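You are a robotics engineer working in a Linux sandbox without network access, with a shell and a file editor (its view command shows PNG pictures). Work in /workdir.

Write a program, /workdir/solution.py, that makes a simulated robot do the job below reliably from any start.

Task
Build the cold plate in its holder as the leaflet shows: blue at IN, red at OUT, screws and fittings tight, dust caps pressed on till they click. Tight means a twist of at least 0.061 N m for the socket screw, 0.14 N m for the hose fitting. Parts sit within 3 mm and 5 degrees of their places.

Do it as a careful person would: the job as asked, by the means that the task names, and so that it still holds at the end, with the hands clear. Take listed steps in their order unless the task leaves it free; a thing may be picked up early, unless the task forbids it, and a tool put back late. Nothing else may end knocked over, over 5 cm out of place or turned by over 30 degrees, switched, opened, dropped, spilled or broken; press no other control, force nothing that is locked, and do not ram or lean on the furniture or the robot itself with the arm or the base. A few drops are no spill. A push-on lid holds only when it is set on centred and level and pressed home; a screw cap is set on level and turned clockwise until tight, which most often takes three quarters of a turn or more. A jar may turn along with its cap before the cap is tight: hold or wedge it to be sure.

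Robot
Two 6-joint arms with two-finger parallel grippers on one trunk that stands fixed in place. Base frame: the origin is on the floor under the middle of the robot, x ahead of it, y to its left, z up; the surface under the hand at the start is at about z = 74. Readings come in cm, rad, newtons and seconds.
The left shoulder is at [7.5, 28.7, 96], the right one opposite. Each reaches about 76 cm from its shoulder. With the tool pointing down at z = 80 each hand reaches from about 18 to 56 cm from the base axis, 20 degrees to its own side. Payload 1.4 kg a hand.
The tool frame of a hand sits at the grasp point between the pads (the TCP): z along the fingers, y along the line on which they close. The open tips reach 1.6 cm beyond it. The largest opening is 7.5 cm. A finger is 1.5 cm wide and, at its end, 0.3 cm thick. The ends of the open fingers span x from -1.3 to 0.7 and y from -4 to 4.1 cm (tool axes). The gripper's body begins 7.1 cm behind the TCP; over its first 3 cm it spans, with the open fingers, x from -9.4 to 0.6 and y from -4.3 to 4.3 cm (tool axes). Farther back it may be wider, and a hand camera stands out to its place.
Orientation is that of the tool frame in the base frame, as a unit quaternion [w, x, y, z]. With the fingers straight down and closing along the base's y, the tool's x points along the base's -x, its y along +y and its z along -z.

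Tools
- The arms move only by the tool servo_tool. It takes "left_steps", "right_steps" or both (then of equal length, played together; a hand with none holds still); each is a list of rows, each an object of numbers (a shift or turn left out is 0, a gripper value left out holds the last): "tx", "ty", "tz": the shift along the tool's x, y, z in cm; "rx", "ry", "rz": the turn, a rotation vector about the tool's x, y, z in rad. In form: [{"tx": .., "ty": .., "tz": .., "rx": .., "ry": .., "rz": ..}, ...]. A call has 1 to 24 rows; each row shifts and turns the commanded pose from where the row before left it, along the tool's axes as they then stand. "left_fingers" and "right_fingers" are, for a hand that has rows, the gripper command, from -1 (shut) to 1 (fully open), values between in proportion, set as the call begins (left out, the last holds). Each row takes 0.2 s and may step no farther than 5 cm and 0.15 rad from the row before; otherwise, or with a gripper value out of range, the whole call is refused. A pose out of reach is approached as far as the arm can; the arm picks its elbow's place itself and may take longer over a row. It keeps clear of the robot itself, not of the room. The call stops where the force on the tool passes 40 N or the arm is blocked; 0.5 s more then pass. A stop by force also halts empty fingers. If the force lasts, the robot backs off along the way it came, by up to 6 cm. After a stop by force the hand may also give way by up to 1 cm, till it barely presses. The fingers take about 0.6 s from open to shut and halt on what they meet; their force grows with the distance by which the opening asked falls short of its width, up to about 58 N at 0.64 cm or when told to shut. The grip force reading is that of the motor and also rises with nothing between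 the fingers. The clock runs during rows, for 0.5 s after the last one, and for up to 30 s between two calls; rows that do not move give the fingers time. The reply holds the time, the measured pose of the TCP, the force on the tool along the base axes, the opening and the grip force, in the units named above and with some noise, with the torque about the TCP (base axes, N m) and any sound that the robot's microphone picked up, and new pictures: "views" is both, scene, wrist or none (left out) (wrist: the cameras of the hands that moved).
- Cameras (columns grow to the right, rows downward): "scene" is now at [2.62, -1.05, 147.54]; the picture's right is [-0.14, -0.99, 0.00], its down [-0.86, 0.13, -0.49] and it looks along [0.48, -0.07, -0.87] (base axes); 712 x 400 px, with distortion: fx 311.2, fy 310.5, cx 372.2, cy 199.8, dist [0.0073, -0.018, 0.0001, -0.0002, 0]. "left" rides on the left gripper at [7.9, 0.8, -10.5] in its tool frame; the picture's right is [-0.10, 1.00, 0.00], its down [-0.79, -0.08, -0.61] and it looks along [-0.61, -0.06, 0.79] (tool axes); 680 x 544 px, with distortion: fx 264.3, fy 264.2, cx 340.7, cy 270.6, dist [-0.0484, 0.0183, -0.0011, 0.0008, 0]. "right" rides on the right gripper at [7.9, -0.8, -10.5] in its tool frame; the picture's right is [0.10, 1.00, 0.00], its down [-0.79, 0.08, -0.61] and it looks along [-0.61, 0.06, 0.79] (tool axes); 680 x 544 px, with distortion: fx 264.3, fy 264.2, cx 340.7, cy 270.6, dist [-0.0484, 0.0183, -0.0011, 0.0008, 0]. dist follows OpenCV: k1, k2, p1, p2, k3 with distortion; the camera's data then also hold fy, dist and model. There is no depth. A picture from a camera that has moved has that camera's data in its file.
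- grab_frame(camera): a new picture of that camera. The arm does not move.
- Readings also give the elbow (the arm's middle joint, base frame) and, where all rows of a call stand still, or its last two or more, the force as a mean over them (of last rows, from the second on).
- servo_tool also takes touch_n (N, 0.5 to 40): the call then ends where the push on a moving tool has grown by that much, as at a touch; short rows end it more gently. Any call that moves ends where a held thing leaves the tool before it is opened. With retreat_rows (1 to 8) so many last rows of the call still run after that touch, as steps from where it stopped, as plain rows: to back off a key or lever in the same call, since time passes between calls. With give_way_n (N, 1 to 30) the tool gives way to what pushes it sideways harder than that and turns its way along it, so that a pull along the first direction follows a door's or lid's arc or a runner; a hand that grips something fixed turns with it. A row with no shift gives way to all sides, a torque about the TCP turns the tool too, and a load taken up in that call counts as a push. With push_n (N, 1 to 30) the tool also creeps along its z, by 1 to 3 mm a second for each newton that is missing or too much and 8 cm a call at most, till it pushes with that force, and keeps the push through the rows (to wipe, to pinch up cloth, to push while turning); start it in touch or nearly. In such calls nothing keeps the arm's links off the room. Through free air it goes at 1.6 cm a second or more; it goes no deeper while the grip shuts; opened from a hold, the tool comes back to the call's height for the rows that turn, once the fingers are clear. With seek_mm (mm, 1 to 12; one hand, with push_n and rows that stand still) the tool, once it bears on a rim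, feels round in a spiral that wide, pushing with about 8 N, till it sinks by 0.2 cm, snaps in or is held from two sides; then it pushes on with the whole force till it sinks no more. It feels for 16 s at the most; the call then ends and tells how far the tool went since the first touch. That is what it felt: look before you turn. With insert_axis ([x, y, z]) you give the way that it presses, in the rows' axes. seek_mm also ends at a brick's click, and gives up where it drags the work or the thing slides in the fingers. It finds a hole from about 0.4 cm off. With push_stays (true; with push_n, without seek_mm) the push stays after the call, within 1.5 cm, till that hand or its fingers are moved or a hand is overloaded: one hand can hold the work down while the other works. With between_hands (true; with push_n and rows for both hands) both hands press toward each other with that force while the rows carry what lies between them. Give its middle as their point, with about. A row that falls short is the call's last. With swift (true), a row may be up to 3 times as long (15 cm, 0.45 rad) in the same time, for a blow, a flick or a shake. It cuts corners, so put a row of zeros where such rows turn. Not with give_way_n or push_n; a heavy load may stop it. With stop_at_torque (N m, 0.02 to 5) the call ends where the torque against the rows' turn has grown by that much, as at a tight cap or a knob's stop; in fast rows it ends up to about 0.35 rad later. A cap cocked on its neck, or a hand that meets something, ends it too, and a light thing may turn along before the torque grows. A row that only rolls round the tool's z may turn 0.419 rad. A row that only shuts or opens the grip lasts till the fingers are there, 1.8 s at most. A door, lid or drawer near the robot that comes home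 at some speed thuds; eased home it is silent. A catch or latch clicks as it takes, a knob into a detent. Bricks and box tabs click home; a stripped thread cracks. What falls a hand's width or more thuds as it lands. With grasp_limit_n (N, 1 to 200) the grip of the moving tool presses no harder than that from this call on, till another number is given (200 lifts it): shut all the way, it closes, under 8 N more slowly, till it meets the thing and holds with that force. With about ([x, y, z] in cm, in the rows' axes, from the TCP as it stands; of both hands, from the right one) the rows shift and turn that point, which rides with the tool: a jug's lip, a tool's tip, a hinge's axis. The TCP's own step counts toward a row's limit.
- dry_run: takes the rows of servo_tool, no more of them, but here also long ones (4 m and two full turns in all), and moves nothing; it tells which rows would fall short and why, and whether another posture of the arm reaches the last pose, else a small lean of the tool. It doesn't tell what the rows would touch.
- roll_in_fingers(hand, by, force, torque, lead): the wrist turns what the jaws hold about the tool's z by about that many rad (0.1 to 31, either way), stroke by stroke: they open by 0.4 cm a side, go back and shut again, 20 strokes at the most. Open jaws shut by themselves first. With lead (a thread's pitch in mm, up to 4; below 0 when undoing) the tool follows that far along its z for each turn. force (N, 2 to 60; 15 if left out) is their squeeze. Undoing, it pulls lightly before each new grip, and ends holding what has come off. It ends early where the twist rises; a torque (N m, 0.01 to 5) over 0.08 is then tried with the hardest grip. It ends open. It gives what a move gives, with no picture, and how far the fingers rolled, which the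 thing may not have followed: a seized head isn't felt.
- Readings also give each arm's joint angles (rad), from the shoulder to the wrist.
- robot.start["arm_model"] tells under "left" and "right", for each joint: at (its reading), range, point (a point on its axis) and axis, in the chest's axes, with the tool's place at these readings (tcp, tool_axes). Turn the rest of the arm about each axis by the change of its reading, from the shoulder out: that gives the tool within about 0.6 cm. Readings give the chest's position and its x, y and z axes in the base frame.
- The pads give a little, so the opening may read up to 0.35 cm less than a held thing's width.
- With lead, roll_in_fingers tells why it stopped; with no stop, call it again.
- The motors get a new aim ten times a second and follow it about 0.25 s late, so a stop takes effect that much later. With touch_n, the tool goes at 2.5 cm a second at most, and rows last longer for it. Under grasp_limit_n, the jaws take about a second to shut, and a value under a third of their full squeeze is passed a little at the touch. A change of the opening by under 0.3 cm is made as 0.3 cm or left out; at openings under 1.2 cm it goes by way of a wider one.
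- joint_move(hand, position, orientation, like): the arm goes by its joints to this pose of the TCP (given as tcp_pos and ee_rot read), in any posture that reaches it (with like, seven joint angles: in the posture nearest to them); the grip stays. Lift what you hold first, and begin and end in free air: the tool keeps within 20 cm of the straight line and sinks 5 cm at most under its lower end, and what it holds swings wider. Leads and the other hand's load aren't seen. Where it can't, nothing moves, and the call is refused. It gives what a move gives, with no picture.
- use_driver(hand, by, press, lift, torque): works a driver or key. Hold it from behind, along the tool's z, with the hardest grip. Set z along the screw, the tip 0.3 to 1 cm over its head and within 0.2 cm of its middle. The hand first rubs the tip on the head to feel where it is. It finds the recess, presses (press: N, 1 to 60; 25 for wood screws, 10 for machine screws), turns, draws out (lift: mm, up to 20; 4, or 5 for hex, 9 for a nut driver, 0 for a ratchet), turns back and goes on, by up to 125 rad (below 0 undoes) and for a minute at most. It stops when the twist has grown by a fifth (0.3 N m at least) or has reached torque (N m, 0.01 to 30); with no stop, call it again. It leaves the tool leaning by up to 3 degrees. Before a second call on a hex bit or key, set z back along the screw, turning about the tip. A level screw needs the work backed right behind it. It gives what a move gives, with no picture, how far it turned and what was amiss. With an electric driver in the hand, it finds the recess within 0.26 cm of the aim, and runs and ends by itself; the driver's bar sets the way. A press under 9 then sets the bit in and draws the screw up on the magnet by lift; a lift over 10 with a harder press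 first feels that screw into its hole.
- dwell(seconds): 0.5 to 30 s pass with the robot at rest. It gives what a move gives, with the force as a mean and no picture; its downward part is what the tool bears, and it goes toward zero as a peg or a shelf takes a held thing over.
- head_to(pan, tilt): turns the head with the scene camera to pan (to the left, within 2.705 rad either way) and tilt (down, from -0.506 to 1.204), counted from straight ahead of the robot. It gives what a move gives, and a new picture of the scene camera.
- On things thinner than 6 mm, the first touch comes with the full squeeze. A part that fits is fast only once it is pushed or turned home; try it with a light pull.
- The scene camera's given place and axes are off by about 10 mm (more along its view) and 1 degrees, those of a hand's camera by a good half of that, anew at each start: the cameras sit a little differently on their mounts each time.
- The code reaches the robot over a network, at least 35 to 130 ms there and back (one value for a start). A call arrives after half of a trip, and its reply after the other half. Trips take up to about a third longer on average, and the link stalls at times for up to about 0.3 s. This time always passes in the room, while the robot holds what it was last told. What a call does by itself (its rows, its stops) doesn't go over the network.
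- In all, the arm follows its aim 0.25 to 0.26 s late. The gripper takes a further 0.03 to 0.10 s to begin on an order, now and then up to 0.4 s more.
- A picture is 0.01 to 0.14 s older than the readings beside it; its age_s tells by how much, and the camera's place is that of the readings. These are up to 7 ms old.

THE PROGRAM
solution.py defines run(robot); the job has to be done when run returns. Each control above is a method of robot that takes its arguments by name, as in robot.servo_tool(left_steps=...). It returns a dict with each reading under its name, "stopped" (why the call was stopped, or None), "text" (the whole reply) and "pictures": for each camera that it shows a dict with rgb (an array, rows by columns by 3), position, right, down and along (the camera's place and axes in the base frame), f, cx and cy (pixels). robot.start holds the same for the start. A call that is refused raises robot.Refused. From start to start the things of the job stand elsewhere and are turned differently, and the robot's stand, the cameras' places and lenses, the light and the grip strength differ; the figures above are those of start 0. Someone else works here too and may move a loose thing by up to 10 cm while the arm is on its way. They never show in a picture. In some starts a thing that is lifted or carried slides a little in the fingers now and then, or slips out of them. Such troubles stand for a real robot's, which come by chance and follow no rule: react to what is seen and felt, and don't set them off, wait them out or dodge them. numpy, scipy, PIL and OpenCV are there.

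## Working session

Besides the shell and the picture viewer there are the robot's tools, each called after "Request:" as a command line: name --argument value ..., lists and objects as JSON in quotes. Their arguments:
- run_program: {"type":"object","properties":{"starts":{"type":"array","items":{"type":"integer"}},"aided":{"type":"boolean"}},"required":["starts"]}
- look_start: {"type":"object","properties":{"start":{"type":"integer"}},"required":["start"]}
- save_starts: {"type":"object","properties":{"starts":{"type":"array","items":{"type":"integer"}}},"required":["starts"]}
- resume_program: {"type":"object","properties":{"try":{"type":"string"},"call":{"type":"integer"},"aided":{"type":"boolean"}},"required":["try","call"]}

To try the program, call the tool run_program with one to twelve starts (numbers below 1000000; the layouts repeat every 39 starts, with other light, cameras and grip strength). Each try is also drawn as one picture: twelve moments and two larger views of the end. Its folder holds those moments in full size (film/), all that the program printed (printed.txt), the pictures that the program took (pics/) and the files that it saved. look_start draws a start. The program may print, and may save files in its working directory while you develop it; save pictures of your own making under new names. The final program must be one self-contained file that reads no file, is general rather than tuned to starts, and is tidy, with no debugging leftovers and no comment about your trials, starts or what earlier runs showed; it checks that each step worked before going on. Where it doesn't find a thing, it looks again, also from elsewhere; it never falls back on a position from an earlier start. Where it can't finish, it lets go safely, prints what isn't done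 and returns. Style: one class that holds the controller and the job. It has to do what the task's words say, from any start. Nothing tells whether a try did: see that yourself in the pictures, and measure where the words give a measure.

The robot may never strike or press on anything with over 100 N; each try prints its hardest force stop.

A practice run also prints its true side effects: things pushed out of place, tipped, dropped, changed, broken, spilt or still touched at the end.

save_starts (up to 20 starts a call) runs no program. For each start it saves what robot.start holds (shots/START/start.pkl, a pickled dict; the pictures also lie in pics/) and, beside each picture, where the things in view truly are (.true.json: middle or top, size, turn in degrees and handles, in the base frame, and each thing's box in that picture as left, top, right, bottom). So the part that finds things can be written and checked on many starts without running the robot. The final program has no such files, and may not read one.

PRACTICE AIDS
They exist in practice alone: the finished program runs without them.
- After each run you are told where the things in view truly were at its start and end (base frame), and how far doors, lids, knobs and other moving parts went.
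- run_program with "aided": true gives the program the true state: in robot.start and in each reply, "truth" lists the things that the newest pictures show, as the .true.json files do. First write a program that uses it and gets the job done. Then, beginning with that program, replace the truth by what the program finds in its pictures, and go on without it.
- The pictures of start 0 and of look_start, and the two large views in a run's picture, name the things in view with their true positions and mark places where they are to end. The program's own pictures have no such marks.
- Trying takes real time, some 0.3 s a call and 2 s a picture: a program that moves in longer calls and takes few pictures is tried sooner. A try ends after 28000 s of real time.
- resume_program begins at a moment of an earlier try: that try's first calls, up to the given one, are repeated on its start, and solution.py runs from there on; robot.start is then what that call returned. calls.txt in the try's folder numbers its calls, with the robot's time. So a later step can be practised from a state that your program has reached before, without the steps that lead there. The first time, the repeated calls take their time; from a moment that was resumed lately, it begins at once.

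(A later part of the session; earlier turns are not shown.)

```bash
cd /workdir && cat src/55_survey.py src/60_handling.py
```

```text
    # ---- finding things ----------------------------------------------------------------------

    def find_bench(self):
        """Finds the holder, and with it what is bolted round it, and the two leaflets, from the head's camera."""
        level = np.eye(6)[:, (0, 1, 5)]
        for pan, tilt in ((0.05, 0.95), (0.4, 0.8), (-0.4, 0.8)):
            views = [make_view(self.call("head_to", pan=pan, tilt=tilt)["pictures"]["scene"])]
            fits = [best_fit(views, [flat(x, y, TABLE, turn) for turn in (0, 0.05, -0.05)], SHAPES["bench"], 7, (2, 2, 0.1), level)
                    for x in (36, 47, 58) for y in (-18, -6, 6, 18)]
            fit = max(fits, key=lambda fit: fit.score - (fit.T[0, 3] > REACH))
            if fit.score > 0.5:
                break
        else:
            raise RuntimeError("the holder is not to be seen")
        self.holder = make_thing("holder", fit.T)
        self.holder.fitted = True
        self.things = [self.holder, make_thing("fixtures", fit.T, FIXTURES)]
        for y, facing in ((25, 0), (-23, math.pi)):
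            guesses = [fit.T @ flat(x, y, z, facing + turn) for x in (18, 27) for z in (-2.5, 0, 2.5)
                       for turn in np.arange(-0.3, 0.31, 0.03)]
            T = best_fit(views, guesses, SHAPES["leaflet"], 10, (2, 2, 2, 0.02, 0.02, 0.1)).T
            self.things.append(make_thing("leaflet", flat(*on_level(views[0].T[:3, 3], T[:3, 3], TABLE), yaw_of(T[:3, 0]))))

    def traces(self, kind, view, points):
        """For each point: how much the view shows the colour of such a part there, and if no known thing would explain it."""
        hues, (bare, plain) = SHAPES[kind].hues, (SimpleNamespace(**{**vars(view), "hidden": view.hidden.copy()}) for _ in range(2))
        for thing in self.things:
            self.mask(bare, thing.T, box_hulls(thing.boxes, 1.2 if thing.kind == "leaflet" else 0.2))
            self.mask(plain, thing.T, box_hulls(COLOURED.get(thing.kind, thing.boxes), 0.4))
        pixels = project(view, apply(self.holder.T, BENCH[::4, ::4]))
        table = sample(view.image, pixels)[sample(bare.hidden, pixels, 255) == 0]
        cue = colour_cue(view.image / (np.median(table, 0) + 0.01 if len(table) > 12 else 1), hues)
        pixels = project(view, points)
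        return sample(cue, pixels), sample((plain if hues else bare).hidden, pixels, 255) == 0

    def spots(self, kind, views):
        """How strongly, and where, the views show traces of such a part."""
        shape, total, weight = SHAPES[kind], 0 * BENCH[..., 0], 3e-4
        grid = apply(self.holder.T, BENCH + (1.0 if shape.hues else 0.3) * EZ)
        for view in views:
            cue, unexplained = self.traces(kind, view, grid)
            trust = unexplained / norm(grid - view.T[:3, 3]) ** 2
            total, weight = total + trust * cue, weight + trust
        evidence, found = cv2.GaussianBlur(total / weight, (0, 0), max(0.5 * shape.half[0], 0.6) / BENCH_STEP), []
        while evidence.max() > 0.06 and len(found) < PARTS[kind] + 2:
            found.append((evidence.max(), grid[np.unravel_index(evidence.argmax(), evidence.shape)]))
            evidence[norm(grid - found[-1][1]) < shape.half[0] + 1.7] = 0
        return found

    def identify(self, kind, guesses, views):
        """Fits a part near the guesses to the two views that show that place best."""
        thing = make_thing(kind, guesses[0])
        points = ring_edge(middle(thing), thing.shape.half[0] + 1, ANY)[:, :3]
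        boxes = [(t.T @ frame, half) for t in self.things for frame, half in t.boxes]

        def merit(view):
            shown = (sample(view.hidden, project(view, points), 255) == 0) & ~obstructed(view.T[:3, 3], points, boxes)
            sight = view.T[:3, 3] - middle(thing)
            return shown.mean() ** 2 * sight[2] / norm(sight) ** 2
        best = [view for view in sorted(views, key=merit)[-2:] if merit(view) >= 0.4 * max(map(merit, views))]
        return self.match(thing, best, guesses, 0.7 + 0.5 * thing.shape.half[0], RESTING)

    def survey(self, views):
        """Looks in the views for every part that is not accounted for, and makes sure of each from near."""
        for kind, count in PARTS.items():
            if len(self.known(kind)) >= count:
                continue
            places = [(evidence, likely_poses(kind, spot, self.floor(spot))) for evidence, spot in self.spots(kind, views)]
            if kind == "screw":
                places += [(0.25, [self.holder.T @ pose((x, y, 0.35))]) for x, y in RACK_HOLES]
            fits = [self.identify(kind, guesses, views) for _, guesses in places]
            for fit, (evidence, _) in zip(fits, places):
                fit.score += 1.5 * min(evidence - 0.3, 0) * (kind != "manifold") + 0.1 * fit.sign
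            for fit in sorted(fits, key=lambda fit: -fit.score):
                if fit.score > 0.2 and len(self.known(kind)) < count:
                    self.things.append(make_thing(kind, fit.T))
                    self.inspect(self.things[-1])

    def overview(self, hand, points, distance=15):
        """Views from high over the points."""
        self.park(OTHER[hand])
        views = []
        for point in points:
            outlooks = (self.outlook(hand, point, 0, -0.2, distance + more) for more in (0, -3, 3, 6))
            T = next((T for T in outlooks if T is not None), None)
            if T is not None:
                self.travel(hand, T, 7.5)
                views.append(self.look(hand))
        return views

    def beat(self, hand):
        """The points over which a hand's camera takes in its half of the bench."""
        return apply(self.holder.T, [(x, y * SIDE[hand] + 3, 0) for x, y in ((4, 10), (-12, 10), (-12, 32), (4, 32))])

    def close_views(self, thing, guesses=None, slope=1.0):
        """Two views of a thing from the nearer hand, looking down by that sine; the second from aside, toward one of its ends."""
        centre, reach = middle(thing), thing.shape.half[0]
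        hand, centre[2] = nearer_hand(centre), max(centre[2], self.floor(centre))
        self.park(OTHER[hand])
        if not self.vantage(hand, centre, lambda rays: -2 * np.abs(rays[:, 2] + slope) / slope ** 2, 15.5 + 0.7 * reach, thing):
            return []
        views = [self.anchor(hand, self.look(hand), centre)]
        first = unit(centre - views[0].T[:3, 3])
        axis = (self.match(thing, views, guesses, 1.5, RESTING) if guesses else thing).T[:3, 2]
        if self.vantage(hand, centre, lambda rays: (4 * np.minimum(norm(rays - first), 0.6 / slope) - np.abs(rays[:, 2] + slope)
                                                    + 2 * np.minimum(np.abs(rays @ axis), 0.55)), 16 + reach, thing):
            views.append(self.anchor(hand, self.look(hand), centre))
        return views

    def inspect(self, thing):
        """Measures how a loose thing lies, and forgets it if it is not there."""
        guesses = [thing.T] + likely_poses(thing.kind, middle(thing), self.floor(middle(thing)))
        views = self.close_views(thing, guesses if thing.shape.profile else None)
        fit = self.match(thing, views, guesses, 1.5, (0.5, 0.5, 0.3, 0.06, 0.06, 0.2))
        self.things.remove(thing)
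        seen = make_thing(thing.kind, fit.T)
        if views and thing.kind == "screw" and not standing(seen) and self.floor(middle(seen)) == TABLE:
            body = apply(fit.T, np.vstack(box_hulls(thing.boxes, 0)))
            fit.score *= min(5 * max(np.mean(np.multiply(*self.traces("screw", view, body))) for view in views), 1.4)
        if fit.score > 0.45 and all(norm(middle(seen) - middle(t)) > 0.7 for t in self.things if t.shape and not t.fitted):
            thing.T, thing.sure = fit.T, True
            self.things.append(thing)

    def locate(self, kind):
        """The loose parts of a kind, each measured where it lies now. One that has gone is sought nearby, then all over."""
        for thing in self.known(kind):
            if not thing.fitted and not thing.sure:
                self.inspect(thing)
                if not thing.sure:
                    spot = middle(thing) * (1, 1, 0) + TABLE * EZ
                    self.survey(self.overview(nearer_hand(spot), [spot + 4 * EX, spot - 7 * EX]))
        for distance, shift in ((15, 0), (11, 3), (11, -3)):
            if all(thing.fitted for thing in self.known(kind)):
                self.survey([view for hand in HANDS for view in self.overview(hand, self.beat(hand) + shift * EX, distance)])
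        return [thing for thing in self.known(kind) if not thing.fitted]

    def known(self, kind):
        return [thing for thing in self.things if thing.kind == kind]

    def assembly(self):
        return [thing for thing in self.things if thing.fitted]

    def floor(self, spot):
        """The height of what a loose part rests on at that spot."""
        return max([TABLE] + [t.T[2, 3] + t.shape.height for t in self.things
                              if t.fitted and np.all(np.abs(apply(inverse(t.T), spot)[:2]) < t.shape.half)])

    # ---- taking and setting down -------------------------------------------------------------

    def comfort(self, hand, T):
        """How well the arm stands with the tool at each pose; minus infinity where it cannot."""
        errors = self.arms[hand].errors
        q = joints_for(hand, pose(-errors[6:9]) @ T) - errors[:6]
        room = joint_room(q)
        return np.where(room > 0.04, 4 * np.minimum(room, 0.3) + 1.5 * np.minimum(q[..., 2], 1.2), -np.inf)

    def ease(self, hand, T, opening, around):
        """How well the hand can work at T and leave it upward; minus infinity where it cannot."""
        if self.comfort(hand, T) < 0 or abs(T[2, 1]) > 0.2:
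            return -np.inf
        errors = self.arms[hand].errors
        gap = min(self.clearance(hand, S, opening, around, joints_for(hand, shifted(S, -errors[6:9])) - errors[:6])
                  for S in (T, shifted(T, 3.5 * EZ)))
        return self.comfort(hand, T) + 2.5 * math.sqrt(min(gap, 1.2)) - 10 * abs(T[2, 1]) if gap > 0.1 else -np.inf

    def handiness(self, grip, T, around):
        """The ease of mounting a part at T with that grip; the wrist should leave room for the other hand's camera."""
        tool = T @ grip.hold
        return self.ease(grip.hand, tool, grip.width + 0.6, around) - 2 * max(SIDE[grip.hand] * tool[1, 2] + 0.1, 0)

    def staleness(self, hand, T):
        """How much speaks against gripping at T because the hand has gripped much like that before."""
        near = [S for S in self.arms[hand].tried if norm(S[:3, 3] - T[:3, 3]) < 2]
        return sum(2 * math.exp(-norm(offset(S, T)[3:]) / 0.5) for S in near)

    def grips(self, thing, around, goals=None, worst=2.0):
        """The grips that a hand can have on a thing where it lies, or else that serve to set it at one of the goals."""
        found, ways, round_ = [], grip_ways(thing), thing.shape.profile and standing(thing)
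        for hand, lean in itertools.product(HANDS, np.arange(-0.72, 0.95, 0.05)):
            options = []
            for number, way in enumerate(ways[:1] if goals and round_ else ways):
                drawback = way.flaw + 5 * way.skew
                if drawback > (0 if goals else worst):
                    continue
                hold = inverse(thing.T) @ way.squared(lean)
                if thing.shape.profile and fouls(thing.shape, hold, way.width):
                    continue
                poses = np.array(goals) @ hold if goals else way.pose(lean)[None]
                poses = poses[self.comfort(hand, poses) > 0]
                for play in (0.6,) if goals else (1.6, 0.7):
                    opening = min(way.width + play + min(way.width, 3) * way.skew, 7.5)
                    merit = max((self.ease(hand, T, opening, around[hand]) for T in poses), default=-np.inf)
                    if merit > 0:
                        merit += play - drawback - 0.7 * abs(lean - 0.1) - self.staleness(hand, way.pose(lean))
                        options.append(SimpleNamespace(merit=merit, hand=hand, way=number, lean=lean, hold=hold, width=way.width,
                                                       opening=opening, flaw=way.flaw, skew=way.skew))
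                        break
            found += sorted(options, key=lambda grip: -grip.merit)[:1 if round_ else None]
        return found

    def free_places(self, thing):
        """Poses on the table's free parts before and beside the holder, each in many directions, at the base frame's height."""
        (x, y), (length, width) = self.holder.T[:2, 3], thing.shape.half
        places = np.array([flat(x + a, y + b, 0, turn) for a in np.arange(-17, 9, 2.5) for b in np.arange(-36, 42, 2.5)
                           if a < 0 or abs(b) > 10 for turn in np.arange(0, 6.28, 0.262)])
        around = self.surroundings("left", without=thing)
        for end in (0, length - width, width - length):
            balls = np.c_[places[:, :3] @ (end, 0, TABLE + 1, 1), np.full(len(places), width + 2.5)]
            places = places[(box_gaps(balls, around.frames, around.halves).min(0) > 0) & (balls[:, 0] - width > x - 18.5)]
        return places

    def best_grip(self, grips, T, comforts, around):
        """Of the grips that come easiest with the thing at T, the first that is clear there, with its merit."""
        merits = comforts + [grip.merit for grip in grips]
        for k in np.argsort(-merits)[:5]:
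            merit = grips[k].merit + self.ease(grips[k].hand, T @ grips[k].hold, grips[k].width + 2.5, around[grips[k].hand])
            if merit > 0:
                return merit, grips[k]
        return -np.inf, None

    def detour(self, thing, starts, goals, around, at_goal):
        """A grip and a place on the table to put the thing: if there is one, a place from which it can reach a goal."""
        free = self.free_places(thing)
        for onward, rest in itertools.product((goals, None), resting_poses(thing)):
            legs = [sorted(starts, key=lambda grip: -grip.merit)[:60]] + ([self.grips(make_thing(thing.kind, rest), at_goal, goals)] if onward else [])
            if not all(legs) or not len(free):
                continue
            places, routes = free @ rest, []
            comforts = [np.array([self.comfort(grip.hand, places @ grip.hold) for grip in leg]) for leg in legs]
            hopes = sum((comfort.T + [grip.merit for grip in leg]).max(1) for comfort, leg in zip(comforts, legs))
            central = 0 if onward else -0.2 * np.abs(places[:, 1, 3])
            for k in np.argsort(-hopes - central)[:np.isfinite(hopes).sum()]:
                picks = [self.best_grip(leg, places[k], comfort[:, k], around) for comfort, leg in zip(comforts, legs)]
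                if all(grip for _, grip in picks):
                    routes.append((sum(merit for merit, _ in picks), picks[0][1], places[k]))
                if len(routes) == 25:
                    break
            if routes:
                return max(routes, key=lambda route: route[0])[1:]
        return None, None

    def plan(self, thing, goals):
        """The best grip on the thing and, unless that serves for a goal, the place to put it down on the way."""
        around, at_goal = ({hand: self.surroundings(hand, close, thing, alone=True) for hand in HANDS}
                           for close in (not thing.shape.profile, True))
        for worst in (2.0, np.inf):
            starts = self.grips(thing, around, worst=worst)
            routes = [(grip.merit + self.handiness(grip, goal, at_goal[grip.hand]), grip)
                      for grip in starts if grip.merit > 0 and not grip.flaw for goal in goals]
            merit, grip = max(routes, key=lambda route: route[0], default=(-np.inf, None))
            grip, place = (grip, None) if merit > 0 else self.detour(thing, starts, goals, around, at_goal)
            if grip:
                break
        return grip, place

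    @staticmethod
    def planned_grip(thing, grip):
        return grip_ways(thing)[grip.way].pose(grip.lean)

    def take(self, thing, grip):
        """Picks the thing up; tells if the hand holds it."""
        hand, arm, thing.sure = grip.hand, self.arms[grip.hand], False
        arm.tried.append(self.planned_grip(thing, grip))
        self.park(OTHER[hand])
        self.travel(hand, shifted(arm.tried[-1], 3.5 * EZ), max(grip.opening, 4))
        if not self.find(thing, self.look(hand)):
            return False
        self.set_fingers(hand, grip.opening)
        self.settle(hand, shifted(self.planned_grip(thing, grip), 1.2 * EZ), 0.25, PINCH, 0)
        if not self.find(thing, self.look(hand)):
            return False
        T = self.planned_grip(thing, grip)
        if not self.settle(hand, shifted(T, 0.2 * EZ), 0.12, PINCH, 0):
            raise RuntimeError(f"the fingers do not get round the {thing.kind}")
        self.lower(hand, T[2, 3], 0.4)
        width = self.set_fingers(hand, 0, thing.shape.squeeze)
        if max(grip.width - 0.45, 0.15) < width < grip.width + 0.25 + 3 * grip.skew:
            arm.held, arm.grip, arm.grasp, grip.origin = thing, grip, inverse(self.tool(hand)) @ thing.T, T @ inverse(grip.hold)
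            if width < grip.width + 0.1:
                arm.grasp = squared_up(thing, arm.grasp)
        else:
            self.set_fingers(hand, grip.opening)
        self.slide(hand, shifted(T, 3.5 * EZ), 1.0)
        return arm.held is not None

    def release(self, hand, gap=0.6):
        """Opens the fingers without a jerk and draws the hand up."""
        arm, T = self.arms[hand], self.tool(hand)
        if arm.held:
            self.let_go(hand)
        self.drive(hand, [self.joints(hand) + arm.sag])
        self.set_fingers(hand, self.opening(hand) + gap)
        self.slide(hand, shifted(T, 3.5 * EZ), 1.0)

    def let_go(self, hand):
        """Notes that the held thing stays where it is now, and gives it."""
        arm, thing = self.arms[hand], self.arms[hand].held
        thing.T, arm.held = self.tool(hand) @ arm.grasp, None
        return thing

    def set_down(self, hand, place):
        """Lays the held thing on the table."""
        T = place @ self.arms[hand].grip.hold
        self.travel(hand, shifted(T, 2 * EZ))
        self.settle(hand, shifted(T, 0.4 * EZ), 0.4)
        if self.lower(hand, T[2, 3] - 0.1, 0.4) > T[2, 3] + 2:
            raise RuntimeError("the hand does not get down to the table")
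        self.release(hand, 1.2)

    def line_up(self, hand, hover, eyes, within):
        """Brings the held part to the hover pose, as the cameras of these hands see it.

        A plate that has swung in the fingers is left so: it swings back as it is set down.
        """
        arm, shape = self.arms[hand], self.arms[hand].held.shape
        span, around = 0 if shape.profile else 0.8 * shape.half[0], self.surroundings(hand, close=True, alone=True)
        for attempt in range(6):
            if self.check_grasp(hand, *(self.anchor(eye, self.look(eye)) for eye in eyes)) < 0.35:
                break
            swing = offset(inverse(arm.grip.hold), arm.grasp)[4]
            if shape.half == PLATE and abs(swing) > 0.1:
                arm.grasp = turned_about(arm.grasp, PINCH, -swing * EY)
            if attempt and norm(offset(self.tool(hand) @ arm.grasp, hover) * (1, 1, 0.2, 1, 1, span)) < within * (1.2 + 0.1 * attempt):
                return
            T = hover @ inverse(arm.grasp)
            if abs(swing) > 0.45 or self.clearance(hand, T, self.opening(hand), around) < 0:
                break
            if norm(offset(self.tool(hand), T)[3:]) > 0.1:
                self.slide(hand, shifted(T, 1.4 * EZ), 0.7)
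            self.settle(hand, T, within, arm.grasp[:3, 3], span)
        raise RuntimeError(f"the {arm.held.kind} does not line up with its seat")

    def lower(self, hand, height, give=0.8):
        """Lets the tool down to that height, or until it trails its aim by so much; gives the height reached."""
        aimed = reached = self.tool(hand)[2, 3]
        while reached > height + 0.05 and aimed > reached - give:
            step = np.clip(reached - height, 0.25, 0.5)
            self.sink(hand, step)
            aimed, reached = aimed - step, self.tool(hand)[2, 3]
        return reached

    def circle(self, hand, T, radius, push):
        """Goes once round the upright through T, at the height that the tool has, pressing down."""
        T = shifted(T, (self.tool(hand)[2, 3] - T[2, 3]) * EZ)
        steps = [radius * rot(EZ * angle)[:, 0] for angle in np.arange(0, 6.3, 0.52)] + [0]
        self.move(hand, [self.solve(hand, shifted(T, step)) for step in steps], push=push)

    def press(self, hand, force):
        """Presses straight down, ever harder up to that force unless something clicks or slides, and eases off."""
        start = self.tool(hand)
        for push in np.linspace(6, force, 5):
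            gone = offset(start, self.tool(hand))
            if self.clicked or norm(gone[:2]) > 0.7:
                break
            if self.move(hand, [self.solve(hand, shifted(start, gone[2] * EZ))] * 2, 1.5, push=push)["stopped"]:
                break
        self.move(hand, [self.solve(hand, start)], 1.5, push=0)
```

```bash
cd /workdir && cat src/70_job.py; cat dev/dev.py dev/full.py dev/quick.py
```

```text
    # ---- mounting ----------------------------------------------------------------------------

    def mount(self, hand, seats):
        """Sets the held part into the handiest of the seats and lets go."""
        arm, shape, eyes = self.arms[hand], self.arms[hand].held.shape, [hand]
        around = self.surroundings(hand, close=True, alone=True)
        seat = max(seats, key=lambda T: self.handiness(arm.grip, handover(shape, T), around))
        hover = shifted(seat, shape.gate * EZ)
        self.travel(hand, shifted(hover, 2.8 * EZ) @ inverse(arm.grasp))
        self.slide(hand, shifted(hover, 1.2 * EZ) @ inverse(arm.grasp), 0.7)
        if self.witness(OTHER[hand], apply(hover, 0.3 * shape.height * EZ)):
            eyes.insert(0, OTHER[hand])
        for _ in range(4):
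            self.line_up(hand, hover, eyes, shape.within)
            self.clicked = False
            if self.peck(hand, seat) if shape.snug else self.insert(hand, shifted(seat, shape.drop * EZ)):
                self.check_grasp(hand, *(self.anchor(eye, self.look(eye)) for eye in eyes), doubt=0.22)
                aside, above = misfit(arm.held, seat)
                if self.clicked or max(aside, above - max(shape.drop, 0) - 0.11) < shape.slack:
                    return self.finish(hand, seat)
            self.slide(hand, shifted(hover, 0.8 * EZ) @ inverse(arm.grasp), 0.5, push=0)
        raise RuntimeError(f"the {arm.held.kind} does not go into its seat")

    def peck(self, hand, seat):
        """Sets a snug part down lightly, again and again with a bettered aim, until it lands in its pocket; tells if it has."""
        grasp, bias = self.arms[hand].grasp, -0.05 * EZ
        for _ in range(12):
            self.move(hand, self.descent(hand, shifted(seat, bias) @ inverse(grasp)), push=0)
            miss = offset(seat, self.tool(hand) @ grasp)[:3] - POCKET_DEPTH * EZ
            if norm(miss[:2]) < 0.06 and miss[2] < 0.06:
                self.sink(hand, 0.6)
                return True
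            bias = bias - 0.4 * miss
        return False

    def insert(self, hand, goal):
        """Lets the held part down to its goal, working it in where it sticks; tells if it has come so far."""
        arm = self.arms[hand]
        T = goal @ inverse(arm.grasp)
        self.lower(hand, T[2, 3])
        for radius, push in arm.held.shape.circles:
            if self.tool(hand)[2, 3] > T[2, 3] + 0.2:
                self.circle(hand, T, radius, push)
        return self.clicked or self.tool(hand)[2, 3] < T[2, 3] + 0.28

    def finish(self, hand, seat):
        """Lets go of a part in its seat. A cap is first pressed on till it clicks, a fin is pressed home afterwards."""
        thing = self.arms[hand].held
        if "cap" in thing.kind:
            self.let_go(hand)
            self.set_fingers(hand, 0, 40)
            self.press(hand, thing.shape.press)
            thing.T, thing.fitted = seat, self.clicked
        self.release(hand)
        if thing.kind == "fin":
            thing.T = seat
            self.press_home(hand, thing)

    def press_home(self, hand, thing):
        """Presses on a part's top with the fingertips, the hand in line with the arm and as upright as it can be."""
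        point, self.clicked = apply(thing.T, thing.shape.height * EZ), False
        poses = [grip_pose(point, point[2], self.bearing(hand, point), lean) for lean in np.arange(0, 0.9, 0.05)]
        T = max(poses, key=lambda T: self.comfort(hand, T) - 10 * T[2, 2])
        self.park(OTHER[hand])
        self.travel(hand, shifted(T, 2 * EZ), 0.4)
        self.anchor(hand, self.look(hand))
        self.settle(hand, shifted(T, 0.5 * EZ), 0.2, PINCH, 0)
        self.lower(hand, T[2, 3] - 0.2, 0.4)
        self.press(hand, thing.shape.press)
        self.slide(hand, shifted(T, 3.5 * EZ), 1.0)

    def gauge(self, thing, seat):
        """Measures from near how far a part is beside its seat and how far over it."""
        thing.T, spread = seat, (0.15, 0.15, 0.2, 0.04, 0.04, 0.04)
        views = self.close_views(thing, slope=0.7)
        guesses = [shifted(seat, rise * EZ) for rise in (0, 0.3, 0.6)]
        guesses.append(self.match(thing, views, guesses + perched_poses(thing), 2.8, spread).T)
        fits = [fit_pose(views, T, self.outline(thing, at=T), spread, (5, 3, 2, 2)) for T in guesses if views]
        fit = max(fits, key=lambda fit: fit.score + 0.08 * (fit is fits[0]), default=None)
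        if not fit or fit.score < 0.45:
            return np.inf, np.inf
        thing.T = fit.T
        return misfit(thing, seat)

    def check_seat(self, thing, seats):
        """Counts the part in if it is seen to sit in one of the seats. A push fit that stands proud is first pressed again."""
        seat = min(seats, key=lambda T: norm(offset(thing.T, T)))
        if thing.fitted or norm(seat[:3, 3] - thing.T[:3, 3]) > 2.5:
            return
        aside, above = self.gauge(thing, seat)
        if thing.shape.press and aside < 0.3 and above > thing.shape.slack:
            self.press_home(nearer_hand(middle(thing)), thing)
            aside, above = (0, 0) if self.clicked else self.gauge(thing, seat)
        thing.fitted = aside < 0.3 and above < thing.shape.slack
        if thing.fitted:
            thing.T = seat if thing.shape.profile else flat(*thing.T[:2, 3], seat[2, 3], yaw_of(thing.T[:3, 0]))

    # ---- tightening --------------------------------------------------------------------------

    def strokes(self, thing):
        """The hand and the tool poses of the handiest clockwise stroke round a screw or a fitting."""
        thread, point, options = THREADS[thing.kind], thing.T[:3, 3], []
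        tips = self.known("manifold")[0].T[2, 3] + MANIFOLD_HEIGHT + thread.tips
        for hand, lean in itertools.product(HANDS, np.arange(-0.1, 1, 0.15)):
            around = self.surroundings(hand, True, thing, alone=True)
            poses = [grip_pose(point, tips, self.bearing(hand, point) + turn, lean) for turn in STROKE_STEP * np.arange(11, -12, -1)]
            for free, run in itertools.groupby(poses, lambda T: self.ease(hand, T, thread.width + 1.3, around) > 2.4):
                run = list(run)
                if free and len(run) > 4:
                    options.append((len(run) - 12 * abs(lean - 0.2) + 3 * self.comfort(hand, np.array(run)).mean(), hand, run))
        if not options:
            raise RuntimeError(f"no hand has room to turn the {thing.kind}")
        return max(options, key=lambda option: option[0])[1:]

    def twisted(self, hand, thing):
        """Tells if the hand reads well more than the tight twist, beyond what it reads while the part runs free."""
        limit = np.clip(np.median(thing.twists), 0.04, 0.09) + 1.25 * THREADS[thing.kind].torque
        readings = [self.now[hand + "_ft_torque"][2]]
        while len(readings) < 3 and np.mean(readings) > limit - 0.015:
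            readings.append(self.call("dwell", seconds=0.5)[hand + "_ft_torque"][2])
        return np.mean(readings) > limit

    def tighten(self, thing):
        """Turns a screw or a fitting down with the fingertips, the last of the way in short steps, until it twice feels tight."""
        thread, (hand, arc) = THREADS[thing.kind], self.strokes(thing)
        opening, run_in, signs = thread.width + 1.1, 2 * math.pi * thread.turns - 0.5, 0
        self.park(OTHER[hand])
        self.travel(hand, shifted(arc[0], 3.5 * EZ), opening)
        self.anchor(hand, self.look(hand))
        self.settle(hand, shifted(arc[0], 1.6 * EZ), 0.2, PINCH, 0)
        for _ in range(int((max(run_in - thing.turned, 0) + 12) / STROKE_STEP / len(arc))):
            if norm(offset(self.tool(hand) @ pose(PINCH), arc[0] @ pose(PINCH))[:3] * (1, 1, 0.3)) > 0.17:
                self.settle(hand, shifted(arc[0], 0.1 * EZ), 0.1, PINCH, 0)
            self.lower(hand, arc[0][2, 3] + 0.07, 0.4)
            firm = thing.turned + STROKE_STEP * len(arc) > run_in
            if not -0.45 < self.set_fingers(hand, 0, 200 if firm else 30, thread.width - 0.1) - thread.width < 0.2:
                raise RuntimeError(f"the fingers have missed the {thing.kind}")
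            done = 0
            while done < len(arc) - 1 and signs < 2:
                stop = min(done + max(2, int((run_in - thing.turned) / STROKE_STEP)), len(arc) - 1)
                stopped = self.move(hand, [self.solve(hand, T) for T in arc[done + 1:stop + 1]], push=0)["stopped"]
                stop = int(np.argmin([norm(offset(self.tool(hand), T)[3:]) for T in arc])) if stopped else stop
                thing.turned, done = thing.turned + (stop - done) * STROKE_STEP, stop
                if stopped:
                    break
                if thing.turned < run_in:
                    thing.twists.append(self.now[hand + "_ft_torque"][2])
                else:
                    signs += self.twisted(hand, thing)
            if signs == 2:
                thing.T = shifted(thing.T, -thread.way * EZ)
                return self.release(hand, 1.1)
            self.set_fingers(hand, opening)
            self.move(hand, [self.solve(hand, T) for T in arc[done::-1]])
        raise RuntimeError(f"the {thing.kind} does not come tight")

    # ---- the job -----------------------------------------------------------------------------

    def recover(self):
        """After a mishap: lifts the hands off the work, and lays what one still holds on the table."""
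        for hand, arm in self.arms.items():
            if self.tool(hand)[2, 3] < TABLE + 9:
                if not arm.held:
                    self.set_fingers(hand, self.opening(hand) + 0.6)
                self.move(hand, [self.raised(hand, self.tool(hand), self.tool(hand)[2, 3] + rise) for rise in (1, 2, 3)], push=0)
        for hand, arm in self.arms.items():
            if arm.held:
                self.park(OTHER[hand])
                around = {hand: self.surroundings(hand)}
                place = self.detour(arm.held, [arm.grip], [], around, around)[1] if arm.held.shape.profile else None
                self.set_down(hand, arm.grip.origin if place is None else place)

    def put_aside(self, thing):
        """Moves a loose thing to a free part of the table; tells if there was a way to try."""
        grip, place = self.plan(thing, [])
        if grip and self.take(thing, grip):
            self.set_down(grip.hand, place)
        return grip is not None

    def loose(self):
        """All the parts that are still to be mounted, each measured where it lies now."""
        return [thing for kind in PARTS if not all(t.fitted for t in self.known(kind)) for thing in self.locate(kind)]

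    def advance(self, kind, seats):
        """Does the next thing toward having such a part in a seat: clears the holder and behind it, makes room, regrips or mounts."""
        parts, loose = self.locate(kind), self.loose()
        for thing in loose:
            x, y, _ = apply(inverse(self.holder.T), middle(thing))
            if thing not in parts and abs(y) < 9 and (abs(x) < 6 or x > 0 and kind == "base") and self.put_aside(thing):
                return
        for thing in sorted(parts, key=lambda thing: thing is not self.workpiece):
            grip, place = self.plan(thing, [handover(thing.shape, seat) for seat in seats])
            if grip:
                self.workpiece = thing
                if self.take(thing, grip):
                    self.mount(grip.hand, seats) if place is None else self.set_down(grip.hand, place)
                return
            thing.sure = False
        neighbours = [(norm(middle(thing) - middle(part)), thing) for thing in loose for part in parts if thing not in parts]
        if not any(self.put_aside(thing) for _, thing in sorted(neighbours, key=lambda pair: pair[0])[:3]):
            raise RuntimeError(f"the {kind} is not to be " + ("reached" if parts else "found"))

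    def install(self, kind, seat, ways=1):
        """Mounts a part of that kind in the seat, which takes it so many ways round, and gives the part.

        Where the reach is short, a plate may be set down canted on one of its long edges.
        """
        for thing in self.known(kind):
            if thing.fitted and norm(thing.T[:2, 3] - seat[:2, 3]) < 1:
                return thing
        seats, self.workpiece = [seat @ flat(0, 0, 0, 2 * math.pi * k / ways) for k in range(ways)], None
        canted = [turned_about(T, apply(T, side * PLATE[1] * EY), -0.08 * side * T[:3, 0])
                  for T in seats for side in (1, -1) if SHAPES[kind].half == PLATE]
        for _ in range(12):
            self.attempt(self.advance, kind, seats + canted)
            if self.workpiece in self.things:
                self.attempt(self.check_seat, self.workpiece, seats)
                if self.workpiece.fitted:
                    return self.workpiece
        raise RuntimeError(f"the {kind} could not be mounted")

    def fasten(self, kind, seat):
        """Has a screw or a fitting tight in its seat; one that falls over before its thread takes is put in again."""
        for _ in range(5):
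            thing = self.install(kind, seat, ANY_WAY)
            if self.attempt(self.tighten, thing):
                return
            if thing.turned < 4:
                thing.fitted = False
                self.insist(self.check_seat, thing, [seat])
                thing.turned *= thing.fitted
        raise RuntimeError(f"the {kind} could not be tightened")

    def attempt(self, step, *arguments):
        """Tells if the step went through; after a mishap it leaves the hands empty and clear."""
        for action in [lambda: step(*arguments)] + [self.recover] * 3:
            try:
                action()
                return action != self.recover
            except (RuntimeError, self.robot.Refused) as mishap:
                print("Mishap:", mishap)
        raise RuntimeError("the hands cannot be freed")

    def prepare(self):
        """Learns the bench and the arms' errors."""
        for hand, arm in self.arms.items():
            self.park(hand)
            arm.errors, arm.sightings = ERROR_MEAN.copy(), []
        self.find_bench()
        for hand in HANDS:
            self.calibrate(hand)
            self.park(hand)

    def insist(self, step, *arguments):
        if not any(self.attempt(step, *arguments) for _ in range(4)):
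            raise RuntimeError(f"the step '{step.__name__}' keeps failing")

    def build(self):
        """Goes through the leaflet's steps in their order."""
        self.insist(self.prepare)
        base = self.install("base", self.holder.T @ flat(0, 0, HOLDER_HEIGHT, -math.pi / 2), 2)
        stack = base.T @ flat(0, 0, BASE_HEIGHT, math.pi * (base.T[:3, 0] @ self.holder.T[:3, 1] > 0))
        self.to_do.remove("base")
        for x in (2.1, -2.1):
            self.install("fin", stack @ pose((x, 0, -POCKET_DEPTH)), 2)
        self.to_do.remove("fins")
        self.install("gasket", stack, 2)
        self.to_do.remove("gasket")
        top = self.install("manifold", stack @ pose(GASKET_HEIGHT * EZ)).T @ pose(MANIFOLD_HEIGHT * EZ)
        self.to_do.remove("manifold")
        holes = [top @ pose((x, y, -SCREW_DEPTH)) for x, y in SCREW_HOLES]
        for hole in holes:
            self.install("screw", hole, ANY_WAY)
        for hole in holes:
            self.fasten("screw", hole)
        self.to_do.remove("screws")
        for colour, x in PORTS.items():
            self.fasten(f"{colour} fitting", top @ pose((x, 0, -FITTING_DEPTH)))
        self.to_do.remove("fittings")
        for colour in PORTS:
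            self.install(f"{colour} cap", self.known(f"{colour} fitting")[0].T @ pose(CAP_SEAT * EZ), ANY_WAY)
        self.to_do.remove("dust caps")

    def work(self):
        """Builds the cold plate as far as it can be built, and takes the hands away."""
        try:
            self.build()
        except (RuntimeError, self.robot.Refused) as trouble:
            print(f"Stopped because {trouble}. Not done: {', '.join(self.to_do)}.")
        with contextlib.suppress(RuntimeError):
            for hand in HANDS:
                self.attempt(self.park, hand)


def run(robot):
    Assembler(robot).work()


import pickle,os,time,traceback
np.set_printoptions(precision=2,suppress=True,linewidth=200)
rad=np.radians;T0=time.time()
def P(p,hd,ln): return pose(p,attitude(rad(hd),rad(ln)))
def fm(T):
    z=T[:3,2];return f"({T[0,3]:.2f},{T[1,3]:.2f},{T[2,3]:.2f}|y{np.degrees(yaw_of(T[:3,0])):.1f} t{np.degrees(np.arccos(np.clip(z[2],-1,1))):.1f}@{np.degrees(yaw_of(z)):.0f})"
KIND={'copper base plate':'base','skived fin insert':'fin','fibre gasket':'gasket','manifold block':'manifold','socket screw':'screw','hose fitting':'blue fitting','dust cap':'blue cap'}
class Dev(Assembler):
    def __init__(s,robot):
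        s.n=0;s.saved=[];super().__init__(robot)
    def say(s,*a):
        with open('o.txt','a') as f: print(f'[{s.n}]',*a,file=f)
        with open('time.txt','a') as f: print(s.n,round(time.time()-T0),s.now.get('clock'),a[0] if a else '',file=f)
    def call(s,c,**k):
        if time.time()-T0>s.limit: raise TimeoutError
        o=super().call(c,**k);s.n+=1
        with open('t.txt','a') as f: print(f'[{s.n}]',c,{a:(len(b) if 'steps' in a else b) for a,b in k.items()},o.get('text','').replace('\n',' | '),file=f)
        if o.get('stopped'): s.say('STOPPED',o['stopped'])
        x=[l for l in o.get('text','').split('\n') if not l.startswith(('left','right','stopped','chest','head pan','clock','taken','stops so'))]
        if x: s.say('TEXT',x,[k for k in o if not k.startswith(('left','right','chest','head pan','clock','text','stopped','pictures','truth'))])
        return o
    def keep(s,v,**k):
        d={a:b for a,b in vars(v).items() if a not in('image','slopes','hidden')}
        d.update(k,png=cv2.imencode('.png',np.clip(np.rint(v.image*200),0,255).astype(np.uint8))[1],mask=cv2.imencode('.png',v.hidden)[1],n=s.n,truth=s.now.get('truth'))
        os.makedirs('v',exist_ok=True);pickle.dump(d,open(f'v/{s.n}.pkl','wb'))
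    def look(s,h):
        v=super().look(h);v.n=s.n;s.keep(v,hand=h,things=[(t.kind,t.T.copy()) for t in s.things]);return v
    def learn(s,h,v,fit,T):
        super().learn(h,v,fit,T)
        if s.verbose: s.say('learn',h,round(fit.score,2),fit.count,offset(T,fit.T)*[10,10,10,57,57,57])
    verbose=True;ev={}
    def trace(s,*a):pass
    def checkpoint(s,name):
        sh=[t.shape for t in s.things]
        s.workpiece=None
        for t in s.things:t.shape=None
        pickle.dump({k:v for k,v in vars(s).items() if k not in('robot','now','to_do')},open(f'ck_{s.n}.pkl','wb'));s.say('CHECKPOINT',name)
        for t,x in zip(s.things,sh):t.shape=x
    def restore(s,f):
        vars(s).update(pickle.load(open(f,'rb')))
        for h,a in s.arms.items():
            vars(a).setdefault('tried',[])
            if len(a.errors)==52:a.errors=np.delete(a.errors,45);a.swing=s.motors(h)[0]-a.way[0];a.band[0]=.0075
        for t in s.things:
            t.shape=SHAPES.get(t.kind);d=dict(vars(t));vars(t).clear();vars(t).update({'mark':object(),**d})
        s.holder.fitted=True;s.prepared=1
    def truth_survey(s):
        for h in HANDS:s.park(h)
        o=s.call('head_to',pan=0.05,tilt=1.0);s.keep(make_view(o['pictures']['scene']),hand='scene');s.from_truth(o['truth'])
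    def from_truth(s,truth):
        s.things=[]
        for t in truth:
            c=np.array(t['centre']);k=KIND.get(t['name']);y=rad(t['yaw'])
            if k=='gasket':
                H=c*[1,1,0]+[12,-18,74];s.holder=make_thing('holder',pose(H));s.things.append(s.holder);s.holder.fitted=True
                s.things.append(make_thing('fixture',pose(H),FIXTURES))
                s.things.append(make_thing('fixture',pose(H+(25,-23,0)),[block((9,21),26.5)]))
            if t['name']=='cold plate leaflet':s.things.append(make_thing('fixture',flat(*c[:2],74,y+np.pi/2)@pose((-9.65,0,0),rot(EY*.47)),[block((2,21),30,(2,0))]))
            if k and SHAPES[k].profile:s.things.append(make_thing(k,lying(c,y,rad(t['tilt']),SHAPES[k].height)))
            elif k:s.things.append(make_thing(k,flat(*c[:2],t['foot_top_z'][0],y)))
        s.say([(t.kind,fm(t.T)) for t in s.things if t.shape])
def logged(name,f=lambda r:r):
    def g(s,*a,**k):
        n=s.n;r=getattr(Assembler,name)(s,*a,**k);s.say(name,f(s,r,n,*a));return r
    setattr(Dev,name,g)
U=np.array([10,10,10,57.3,57.3,57.3])
def fo(A,B): return ' '.join(f'{x:.1f}' for x in offset(A,B)*U)

def tru(s,t):
    c=middle(t);L=[x for x in s.now.get('truth') or [] if KIND.get(x['name'],'?').split()[-1]==t.kind.split()[-1]]
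    if not L or s.F is None: return ''
    c=apply(s.F,c);x=min(L,key=lambda x:norm(x['centre']-c));return f"TRUE d{(x['centre']-c)*10} y{x['yaw']} t{x['tilt']} z{x['foot_top_z']}"
Dev.F=None;Dev.limit=7500;Dev.loose_only=False;Dev.verbose=False
def _fb(s):
    Assembler.find_bench(s);g=[t for t in s.now.get('truth') or [] if 'gasket' in t['name']]
    if g: s.F=pose(np.array(g[0]['centre'])*[1,1,0]+[12,-18,74])@inverse(s.holder.T)
    s.say('bench',[fm(t.T) for t in s.things if t.shape],s.F is not None and fo(s.holder.T,s.F@s.holder.T))
Dev.find_bench=_fb
def _m(s,*a,**k):
    s.lastfit=r=Assembler.match(s,*a,**k);return r
Dev.match=_m
logged('calibrate',lambda s,r,n,h:f'{h} {len(s.arms[h].sightings)}')
logged('inspect',lambda s,r,n,t:f'{t.kind} {t.sure} {s.lastfit.score:.2f} s{s.lastfit.sign:.1f} {fm(t.T)} {tru(s,t)}')
logged('find',lambda s,r,n,t,v:f'{r} {s.lastfit.score:.2f} {fm(t.T)}')
logged('plan',lambda s,r,n,t,*a:f'{t.kind} {fm(t.T)} '+(f'{r[0].hand} way{r[0].way} lean{np.degrees(r[0].lean):.0f} m{r[0].merit:.2f} f{r[0].flaw:.1f} '+(f'VIA {fm(r[1])}' if r[1] is not None else '') if r[0] else 'NONE'))
logged('settle',lambda s,r,n,h,T,*a:f'{r} {s.n-n} calls {fo(T,s.tool(h))}')
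logged('lower',lambda s,r,n,h,z,*a:f'{r-z:.2f} {s.n-n} calls')
logged('take',lambda s,r,n,t,p:f'{r} w{s.opening(p.hand)}')
logged('witness',lambda s,r,n,h,p:f'{r} {fm(s.tool(h))}')
logged('circle',lambda s,r,n,h,T,rr,F:f'{rr} {F} z{(s.tool(h)@s.arms[h].grasp)[2,3]:.2f} {s.now[h+"_wrist_force"]}')
logged('strokes',lambda s,r,n,t:f'{r[0]} {len(r[1])} {fm(r[1][0])}')
logged('press',lambda s,r,n,h,F:f'{s.n-n} {s.clicked}')
logged('twisted',lambda s,r,n,h,t:f'{r} {s.now[h+"_ft_torque"][2]} b{np.median(t.twists):.3f} {t.turned:.1f} w{s.opening(h)} {fm(s.tool(h)@pose(PINCH))}')
logged('survey',lambda s,r,n,v:f'{len(v)} views; missing {[k for k,c in PARTS.items() if len(s.known(k))<c]}')
_mis=misfit
def misfit(t,seat):
    r=_mis(t,seat);CUR.say('misfit',f'{r[0]:.2f} {r[1]:.2f}',fo(seat,t.T),tru(CUR,t));return r
def _se(s,t,seats):
    global fit_pose
    n=s.n;old=fit_pose;sc=[]
    def fp(*a,**k):
        f=old(*a,**k);sc.append(round(f.score,2));return f
    fit_pose=fp
    try: r=Assembler.check_seat(s,t,seats)
    finally: fit_pose=old
    if s.n>n: s.say('SEATED',t.kind,t.fitted,sc[-4:],tru(s,t))
    return r
Dev.check_seat=_se
def _cg(s,h,*v,**k):
    g=s.arms[h].grasp;r=Assembler.check_grasp(s,h,*v,**k);s.say('grasp',round(r,2),len(v),fo(g,s.arms[h].grasp),fm(s.arms[h].held.T),tru(s,s.arms[h].held));return r
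Dev.check_grasp=_cg
def _in(s,kind,seat,ways=1):
    for t in s.assembly():
        if t.kind==kind and norm(t.T[:2,3]-seat[:2,3])<.6: return t
    t=Assembler.install(s,kind,seat,ways);s.checkpoint(kind);return t
Dev.install=_in
def _fa(s,t):
    if not getattr(t,'tight',0) and not s.loose_only:
        Assembler.tighten(s,t);t.tight=1;s.checkpoint('tight')
Dev.tighten=_fa
def _pr(s):
    if not getattr(s,'prepared',0): Assembler.prepare(s);s.prepared=1;s.checkpoint('prepared')
Dev.prepare=_pr
import builtins;_print=builtins.print
def print(*a,**k):
    if 'file' in k or 'CUR' not in globals(): return _print(*a,**k)
    CUR.say('PRINT',*a)
def run(robot):
    global CUR
    CUR=s=Dev(robot)
    try: main(s)
    except Exception: s.say('CRASH',traceback.format_exc()[-900:])


logged('peck',lambda s,r,n,h,seat:f'{r} {s.n-n} calls {fo(seat,s.tool(h)@s.arms[h].grasp)}')
def _ra(s,h):
    a=s.arms[h];x=(a.aim-s.motors(h))*1000;g=a.sag*1000;T=s.tool(h);n=s.n;Assembler.reset_aim(s,h);s.say('RESET',h,s.n-n,x.astype(int),g.astype(int),fo(T,s.tool(h)))
Dev.reset_aim=_ra

def main(s):
    s.work();s.say('END',s.to_do)

Dev.loose_only=True;Dev.limit=2300
def main(s):
    s.work();s.say('END',s.to_do)
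```

```bash
cd /workdir && ls runs | tail -13 && R=$(ls -d runs/048*97*) && cat dev/ol.sh && bash dev/ol.sh $R 660 730 'xxxx' 200 | head -50; ls $R | head -30
```

```text
047_start106
048_start104
048_start114
048_start119
048_start127
048_start145
048_start154
048_start82
048_start83
048_start84
048_start93
048_start95
048_start97
awk -F'[][]' -v a=$2 -v b=$3 '$2>=a && $2<=b' /workdir/runs/$1/o.txt | grep -vE "${4:-XXXX}" | sed 's/TRUE //; s/  */ /g' | cut -c1-${5:-135}
calls.txt
ck_186.pkl
ck_233.pkl
ck_322.pkl
ck_358.pkl
ck_38.pkl
ck_396.pkl
ck_480.pkl
film
film.png
o.txt
pics
printed.txt
solution.py
t.txt
time.txt
vawk: fatal: cannot open file `/workdir/runs/runs/048_start97/o.txt' for reading: No such file or directory
```

```bash
cd /workdir && cat dev/ins.py dev/pl.py dev/why.py dev/ed.py; (OMP_NUM_THREADS=1 timeout 500 python dev/pl.py '[2,6,26,37,19]' 1 > /tmp/pl_a.txt 2>&1 &)
```

```text
# all recorded inspections: (run, kind, ok, score, T, view files, things, true distance)
exec(open('/workdir/dev/o2.py').read())
import re
def parse(l):
    x,y,z,yw,t,a=map(float,re.search(r'\(([-\d.]+),([-\d.]+),([-\d.]+)\|y([-\d.]+) t([-\d.]+)@([-\d.]+)\)',l).groups())
    if t>20: return pose((x,y,z),rot(EZ*rad(a))@rot(EY*rad(t)))
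    return pose((x,y,z),rot(rad(t)*np.cross(EZ,rot(EZ*rad(a))[:,0]))@rot(EZ*rad(yw)))
def inspections(pat):
    for d in sorted(glob.glob(f'/workdir/runs/{pat}')):
        prev=0
        for l in open(d+'/o.txt'):
            if not l.startswith('['):continue
            n=int(l[1:l.index(']')]);m=re.search(r'inspect (.*) (True|False) (\S+) s(\S+)',l)
            if m:
                vs=[k for k in range(max(prev+1,n-4),n+1) if os.path.exists(f'{d}/v/{k}.pkl')][-2:]
                td=re.search(r'TRUE d\[(.*?)\]',l);td=norm(np.array(td.group(1).split(),float))/10 if td else 99
                if vs: yield SimpleNamespace(run=os.path.basename(d),n=n,kind=m.group(1),ok=m.group(2)=='True',score=float(m.group(3)),T=parse(l),vs=vs,td=td)
            prev=n
def world(v):
    global CUR
    CUR=s=Dev(SimpleNamespace(start=START));s.say=lambda *a:None
    s.things=[make_thing(k,T,FIXTURES if k=='fixtures' else None) for k,T in v.things];s.holder=s.things[0];s.holder.fitted=True;return s
START=pickle.load(open('/workdir/shots/0/start.pkl','rb'))
exec(open('/workdir/dev/o2.py').read())
import json
def world(n,seed=0):
    rng=np.random.default_rng(n+100*seed);seen={}
    for c in ['scene','right','left']:
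        for t in json.load(open(f'/workdir/shots/{n}/pics/000_{c}.true.json'))['things']: seen[(t['name'],tuple(t.get('centre',t.get('top',[]))))]=t
    tt=[t for t in seen.values() if 'centre' in t]
    for t in tt:
        if t['name']=='socket screw' or (seed and t['name'] in('dust cap','hose fitting')): t['yaw']=rng.uniform(-180,180)
    s=Dev(SimpleNamespace(start=pickle.load(open(f'/workdir/shots/{n}/start.pkl','rb'))));s.say=lambda *a:None
    s.from_truth(tt)
    s.things=[t for t in s.things if t.shape or t.boxes is FIXTURES]
    s.things.append(make_thing('leaflet',s.holder.T@flat(21,-22.5,0,np.pi)))
    s.things+=[make_thing('leaflet',flat(*t['centre'][:2],74,rad(t['yaw']+90))) for t in tt if 'leaflet' in t['name']][:1]
    for a in s.arms.values(): a.errors[:6]=rng.normal(size=6)*[.008,.008,.008,.035,.035,.035]
    return s
def jobs(s):
    seat=s.holder.T@flat(0,0,.8,-np.pi/2);two=(0,np.pi);many=np.arange(0,6.28,.262)
    yield 'base',[seat@flat(0,0,0,y) for y in two]
    for x in(2.1,-2.1): yield 'fin',[seat@flat(x,0,.5,y) for y in two]
    yield 'gasket',[seat@flat(0,0,.75,y) for y in two]
    yield 'manifold',[seat@flat(0,0,.95,0)]
    for x,y in SCREW_HOLES: yield 'screw',[seat@flat(x,y,2.55-1.85,a) for a in many]
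    for x in(2.4,-2.4): yield 'blue fitting',[seat@flat(x,0,2.5,a) for a in many]
    for x in(2.4,-2.4): yield 'blue cap',[seat@flat(x,0,3.6,a) for a in many]
if __name__=='__main__':
  for n in eval(sys.argv[1]):
    s=world(n,int(sys.argv[2]));out=[];t0=time.time()
    for k,goals in jobs(s):
        ts=[t for t in s.things if t.kind==k and not t.fitted]
        if not ts: continue
        if SHAPES[k].half==PLATE: goals=goals+[turned_about(T,apply(T,e*PLATE[1]*EY),-.08*e*T[:3,0]) for T in goals for e in(1,-1)]
        t=ts[0];w=k.split()[-1][0].upper().replace('F','f' if k=='fin' else 'F');c=middle(t)-s.holder.T[:3,3]
        for leg in range(4):
            g,p=Assembler.plan(s,t,[handover(t.shape,x) for x in goals])
            if not g: w+=f'!!({c[0]:.0f},{c[1]:.0f})';break
            if len(sys.argv)>3: w+=f'{g.hand[0]}{np.degrees(g.lean):.0f}'+(f'({g.flaw:.1f})' if g.flaw>.4 else '')
            if p is None and len(sys.argv)>3 and t.shape.half==PLATE:
                G=max(goals,key=lambda G:s.handiness(g,handover(t.shape,G),s.surroundings(g.hand,True,t,True)));w+='/'*int(G[2,2]<.999)+f'e{s.solve(g.hand,G@g.hold)[2]:.2f}'
            if p is None:break
            t.T=p;w+='^' if t.shape.profile and standing(t) else '>'
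        t.T=goals[0] if not t.shape.profile else shifted(goals[0],EZ*{'screw':-.3,'blue fitting':-.35,'blue cap':0}[k]);t.fitted=True;out.append(w)
    print(n,s.holder.T[:2,3].round(),''.join(out),f'{time.time()-t0:.0f}s',flush=True)
__name__='x';exec(open('/workdir/dev/pl.py').read())
def why(s,t,top=3):
  names=[f'{x.kind}{i}' for x in s.things if x is not t for i,_ in enumerate(x.boxes)]+[f'robot{i}' for i in range(9)]
  print(t.kind,fm(t.T))
  for h in HANDS:
    ar=s.surroundings(h,False,t,alone=True);best=[]
    for n,w in enumerate(grip_ways(t)):
        for lean in np.arange(-.92,1.2,.05):
            T=grip_pose(w.point,w.tips,w.heading,lean);c=s.comfort(h,T)
            if c>0:
                e=s.arms[h].errors;op=min(w.width+.7+3*w.skew,7.5);out=[]
                for S in (T,shifted(T,3.5*EZ)):
                    q=joints_for(h,shifted(S,-e[6:9]))-e[:6];b=s.balls(h,q,S,op);g=box_gaps(b,ar.frames,ar.halves);i,j=np.unravel_index(g.argmin(),g.shape)
                    out+=[(round(float(g.min()),2),names[i],int(j)),(round(float((b[TIP_BALLS:,2]-b[TIP_BALLS:,3]).min()-TABLE),2),'table',0)]
                best.append((min(out),n,round(float(lean),2),round(float(c),2),round(np.degrees(wrap(w.heading)))))
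    best.sort(key=lambda b:-b[0][0]);print(' ',h,len(best),*best[:top])
if len(sys.argv)>1:
  for n,k,x,y in eval(sys.argv[1]):
    s=world(n,0);t=min([t for t in s.things if k in t.kind],key=lambda t:norm(middle(t)[:2]-s.holder.T[:2,3]-(x,y)));print(n,end=' ');why(s,t)
import glob
def rep(a,b,n=1):
    fs=[f for f in glob.glob('/workdir/src/*.py')+['/workdir/dev/dev.py'] if a in open(f).read()]
    c=sum(open(f).read().count(a) for f in fs)
    if c!=n: print('!! count',c,repr(a[:70]));return
    for f in fs: s=open(f).read();open(f,'w').write(s.replace(a,b))
def redef(text):
    """replace function/method of the same name"""
    import re
    text=text.strip('\n')+'\n';m=re.search(r'^( *)def (\w+)\(',text,re.M);ind,name=m.groups()
    for f in sorted(glob.glob('/workdir/src/*.py')):
        L=open(f).read().split('\n')
        for i,l in enumerate(L):
            if l.startswith(f'{ind}def {name}('):
                j=i+1
                while j<len(L) and (not L[j].strip() or L[j].startswith(ind+' ')): j+=1
                while not L[j-1].strip(): j-=1
                if L[i-1].strip().startswith('@'): i-=1
                open(f,'w').write('\n'.join(L[:i]+text.split('\n')[:-1]+L[j:]));return
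    print('!! no def',name)
```

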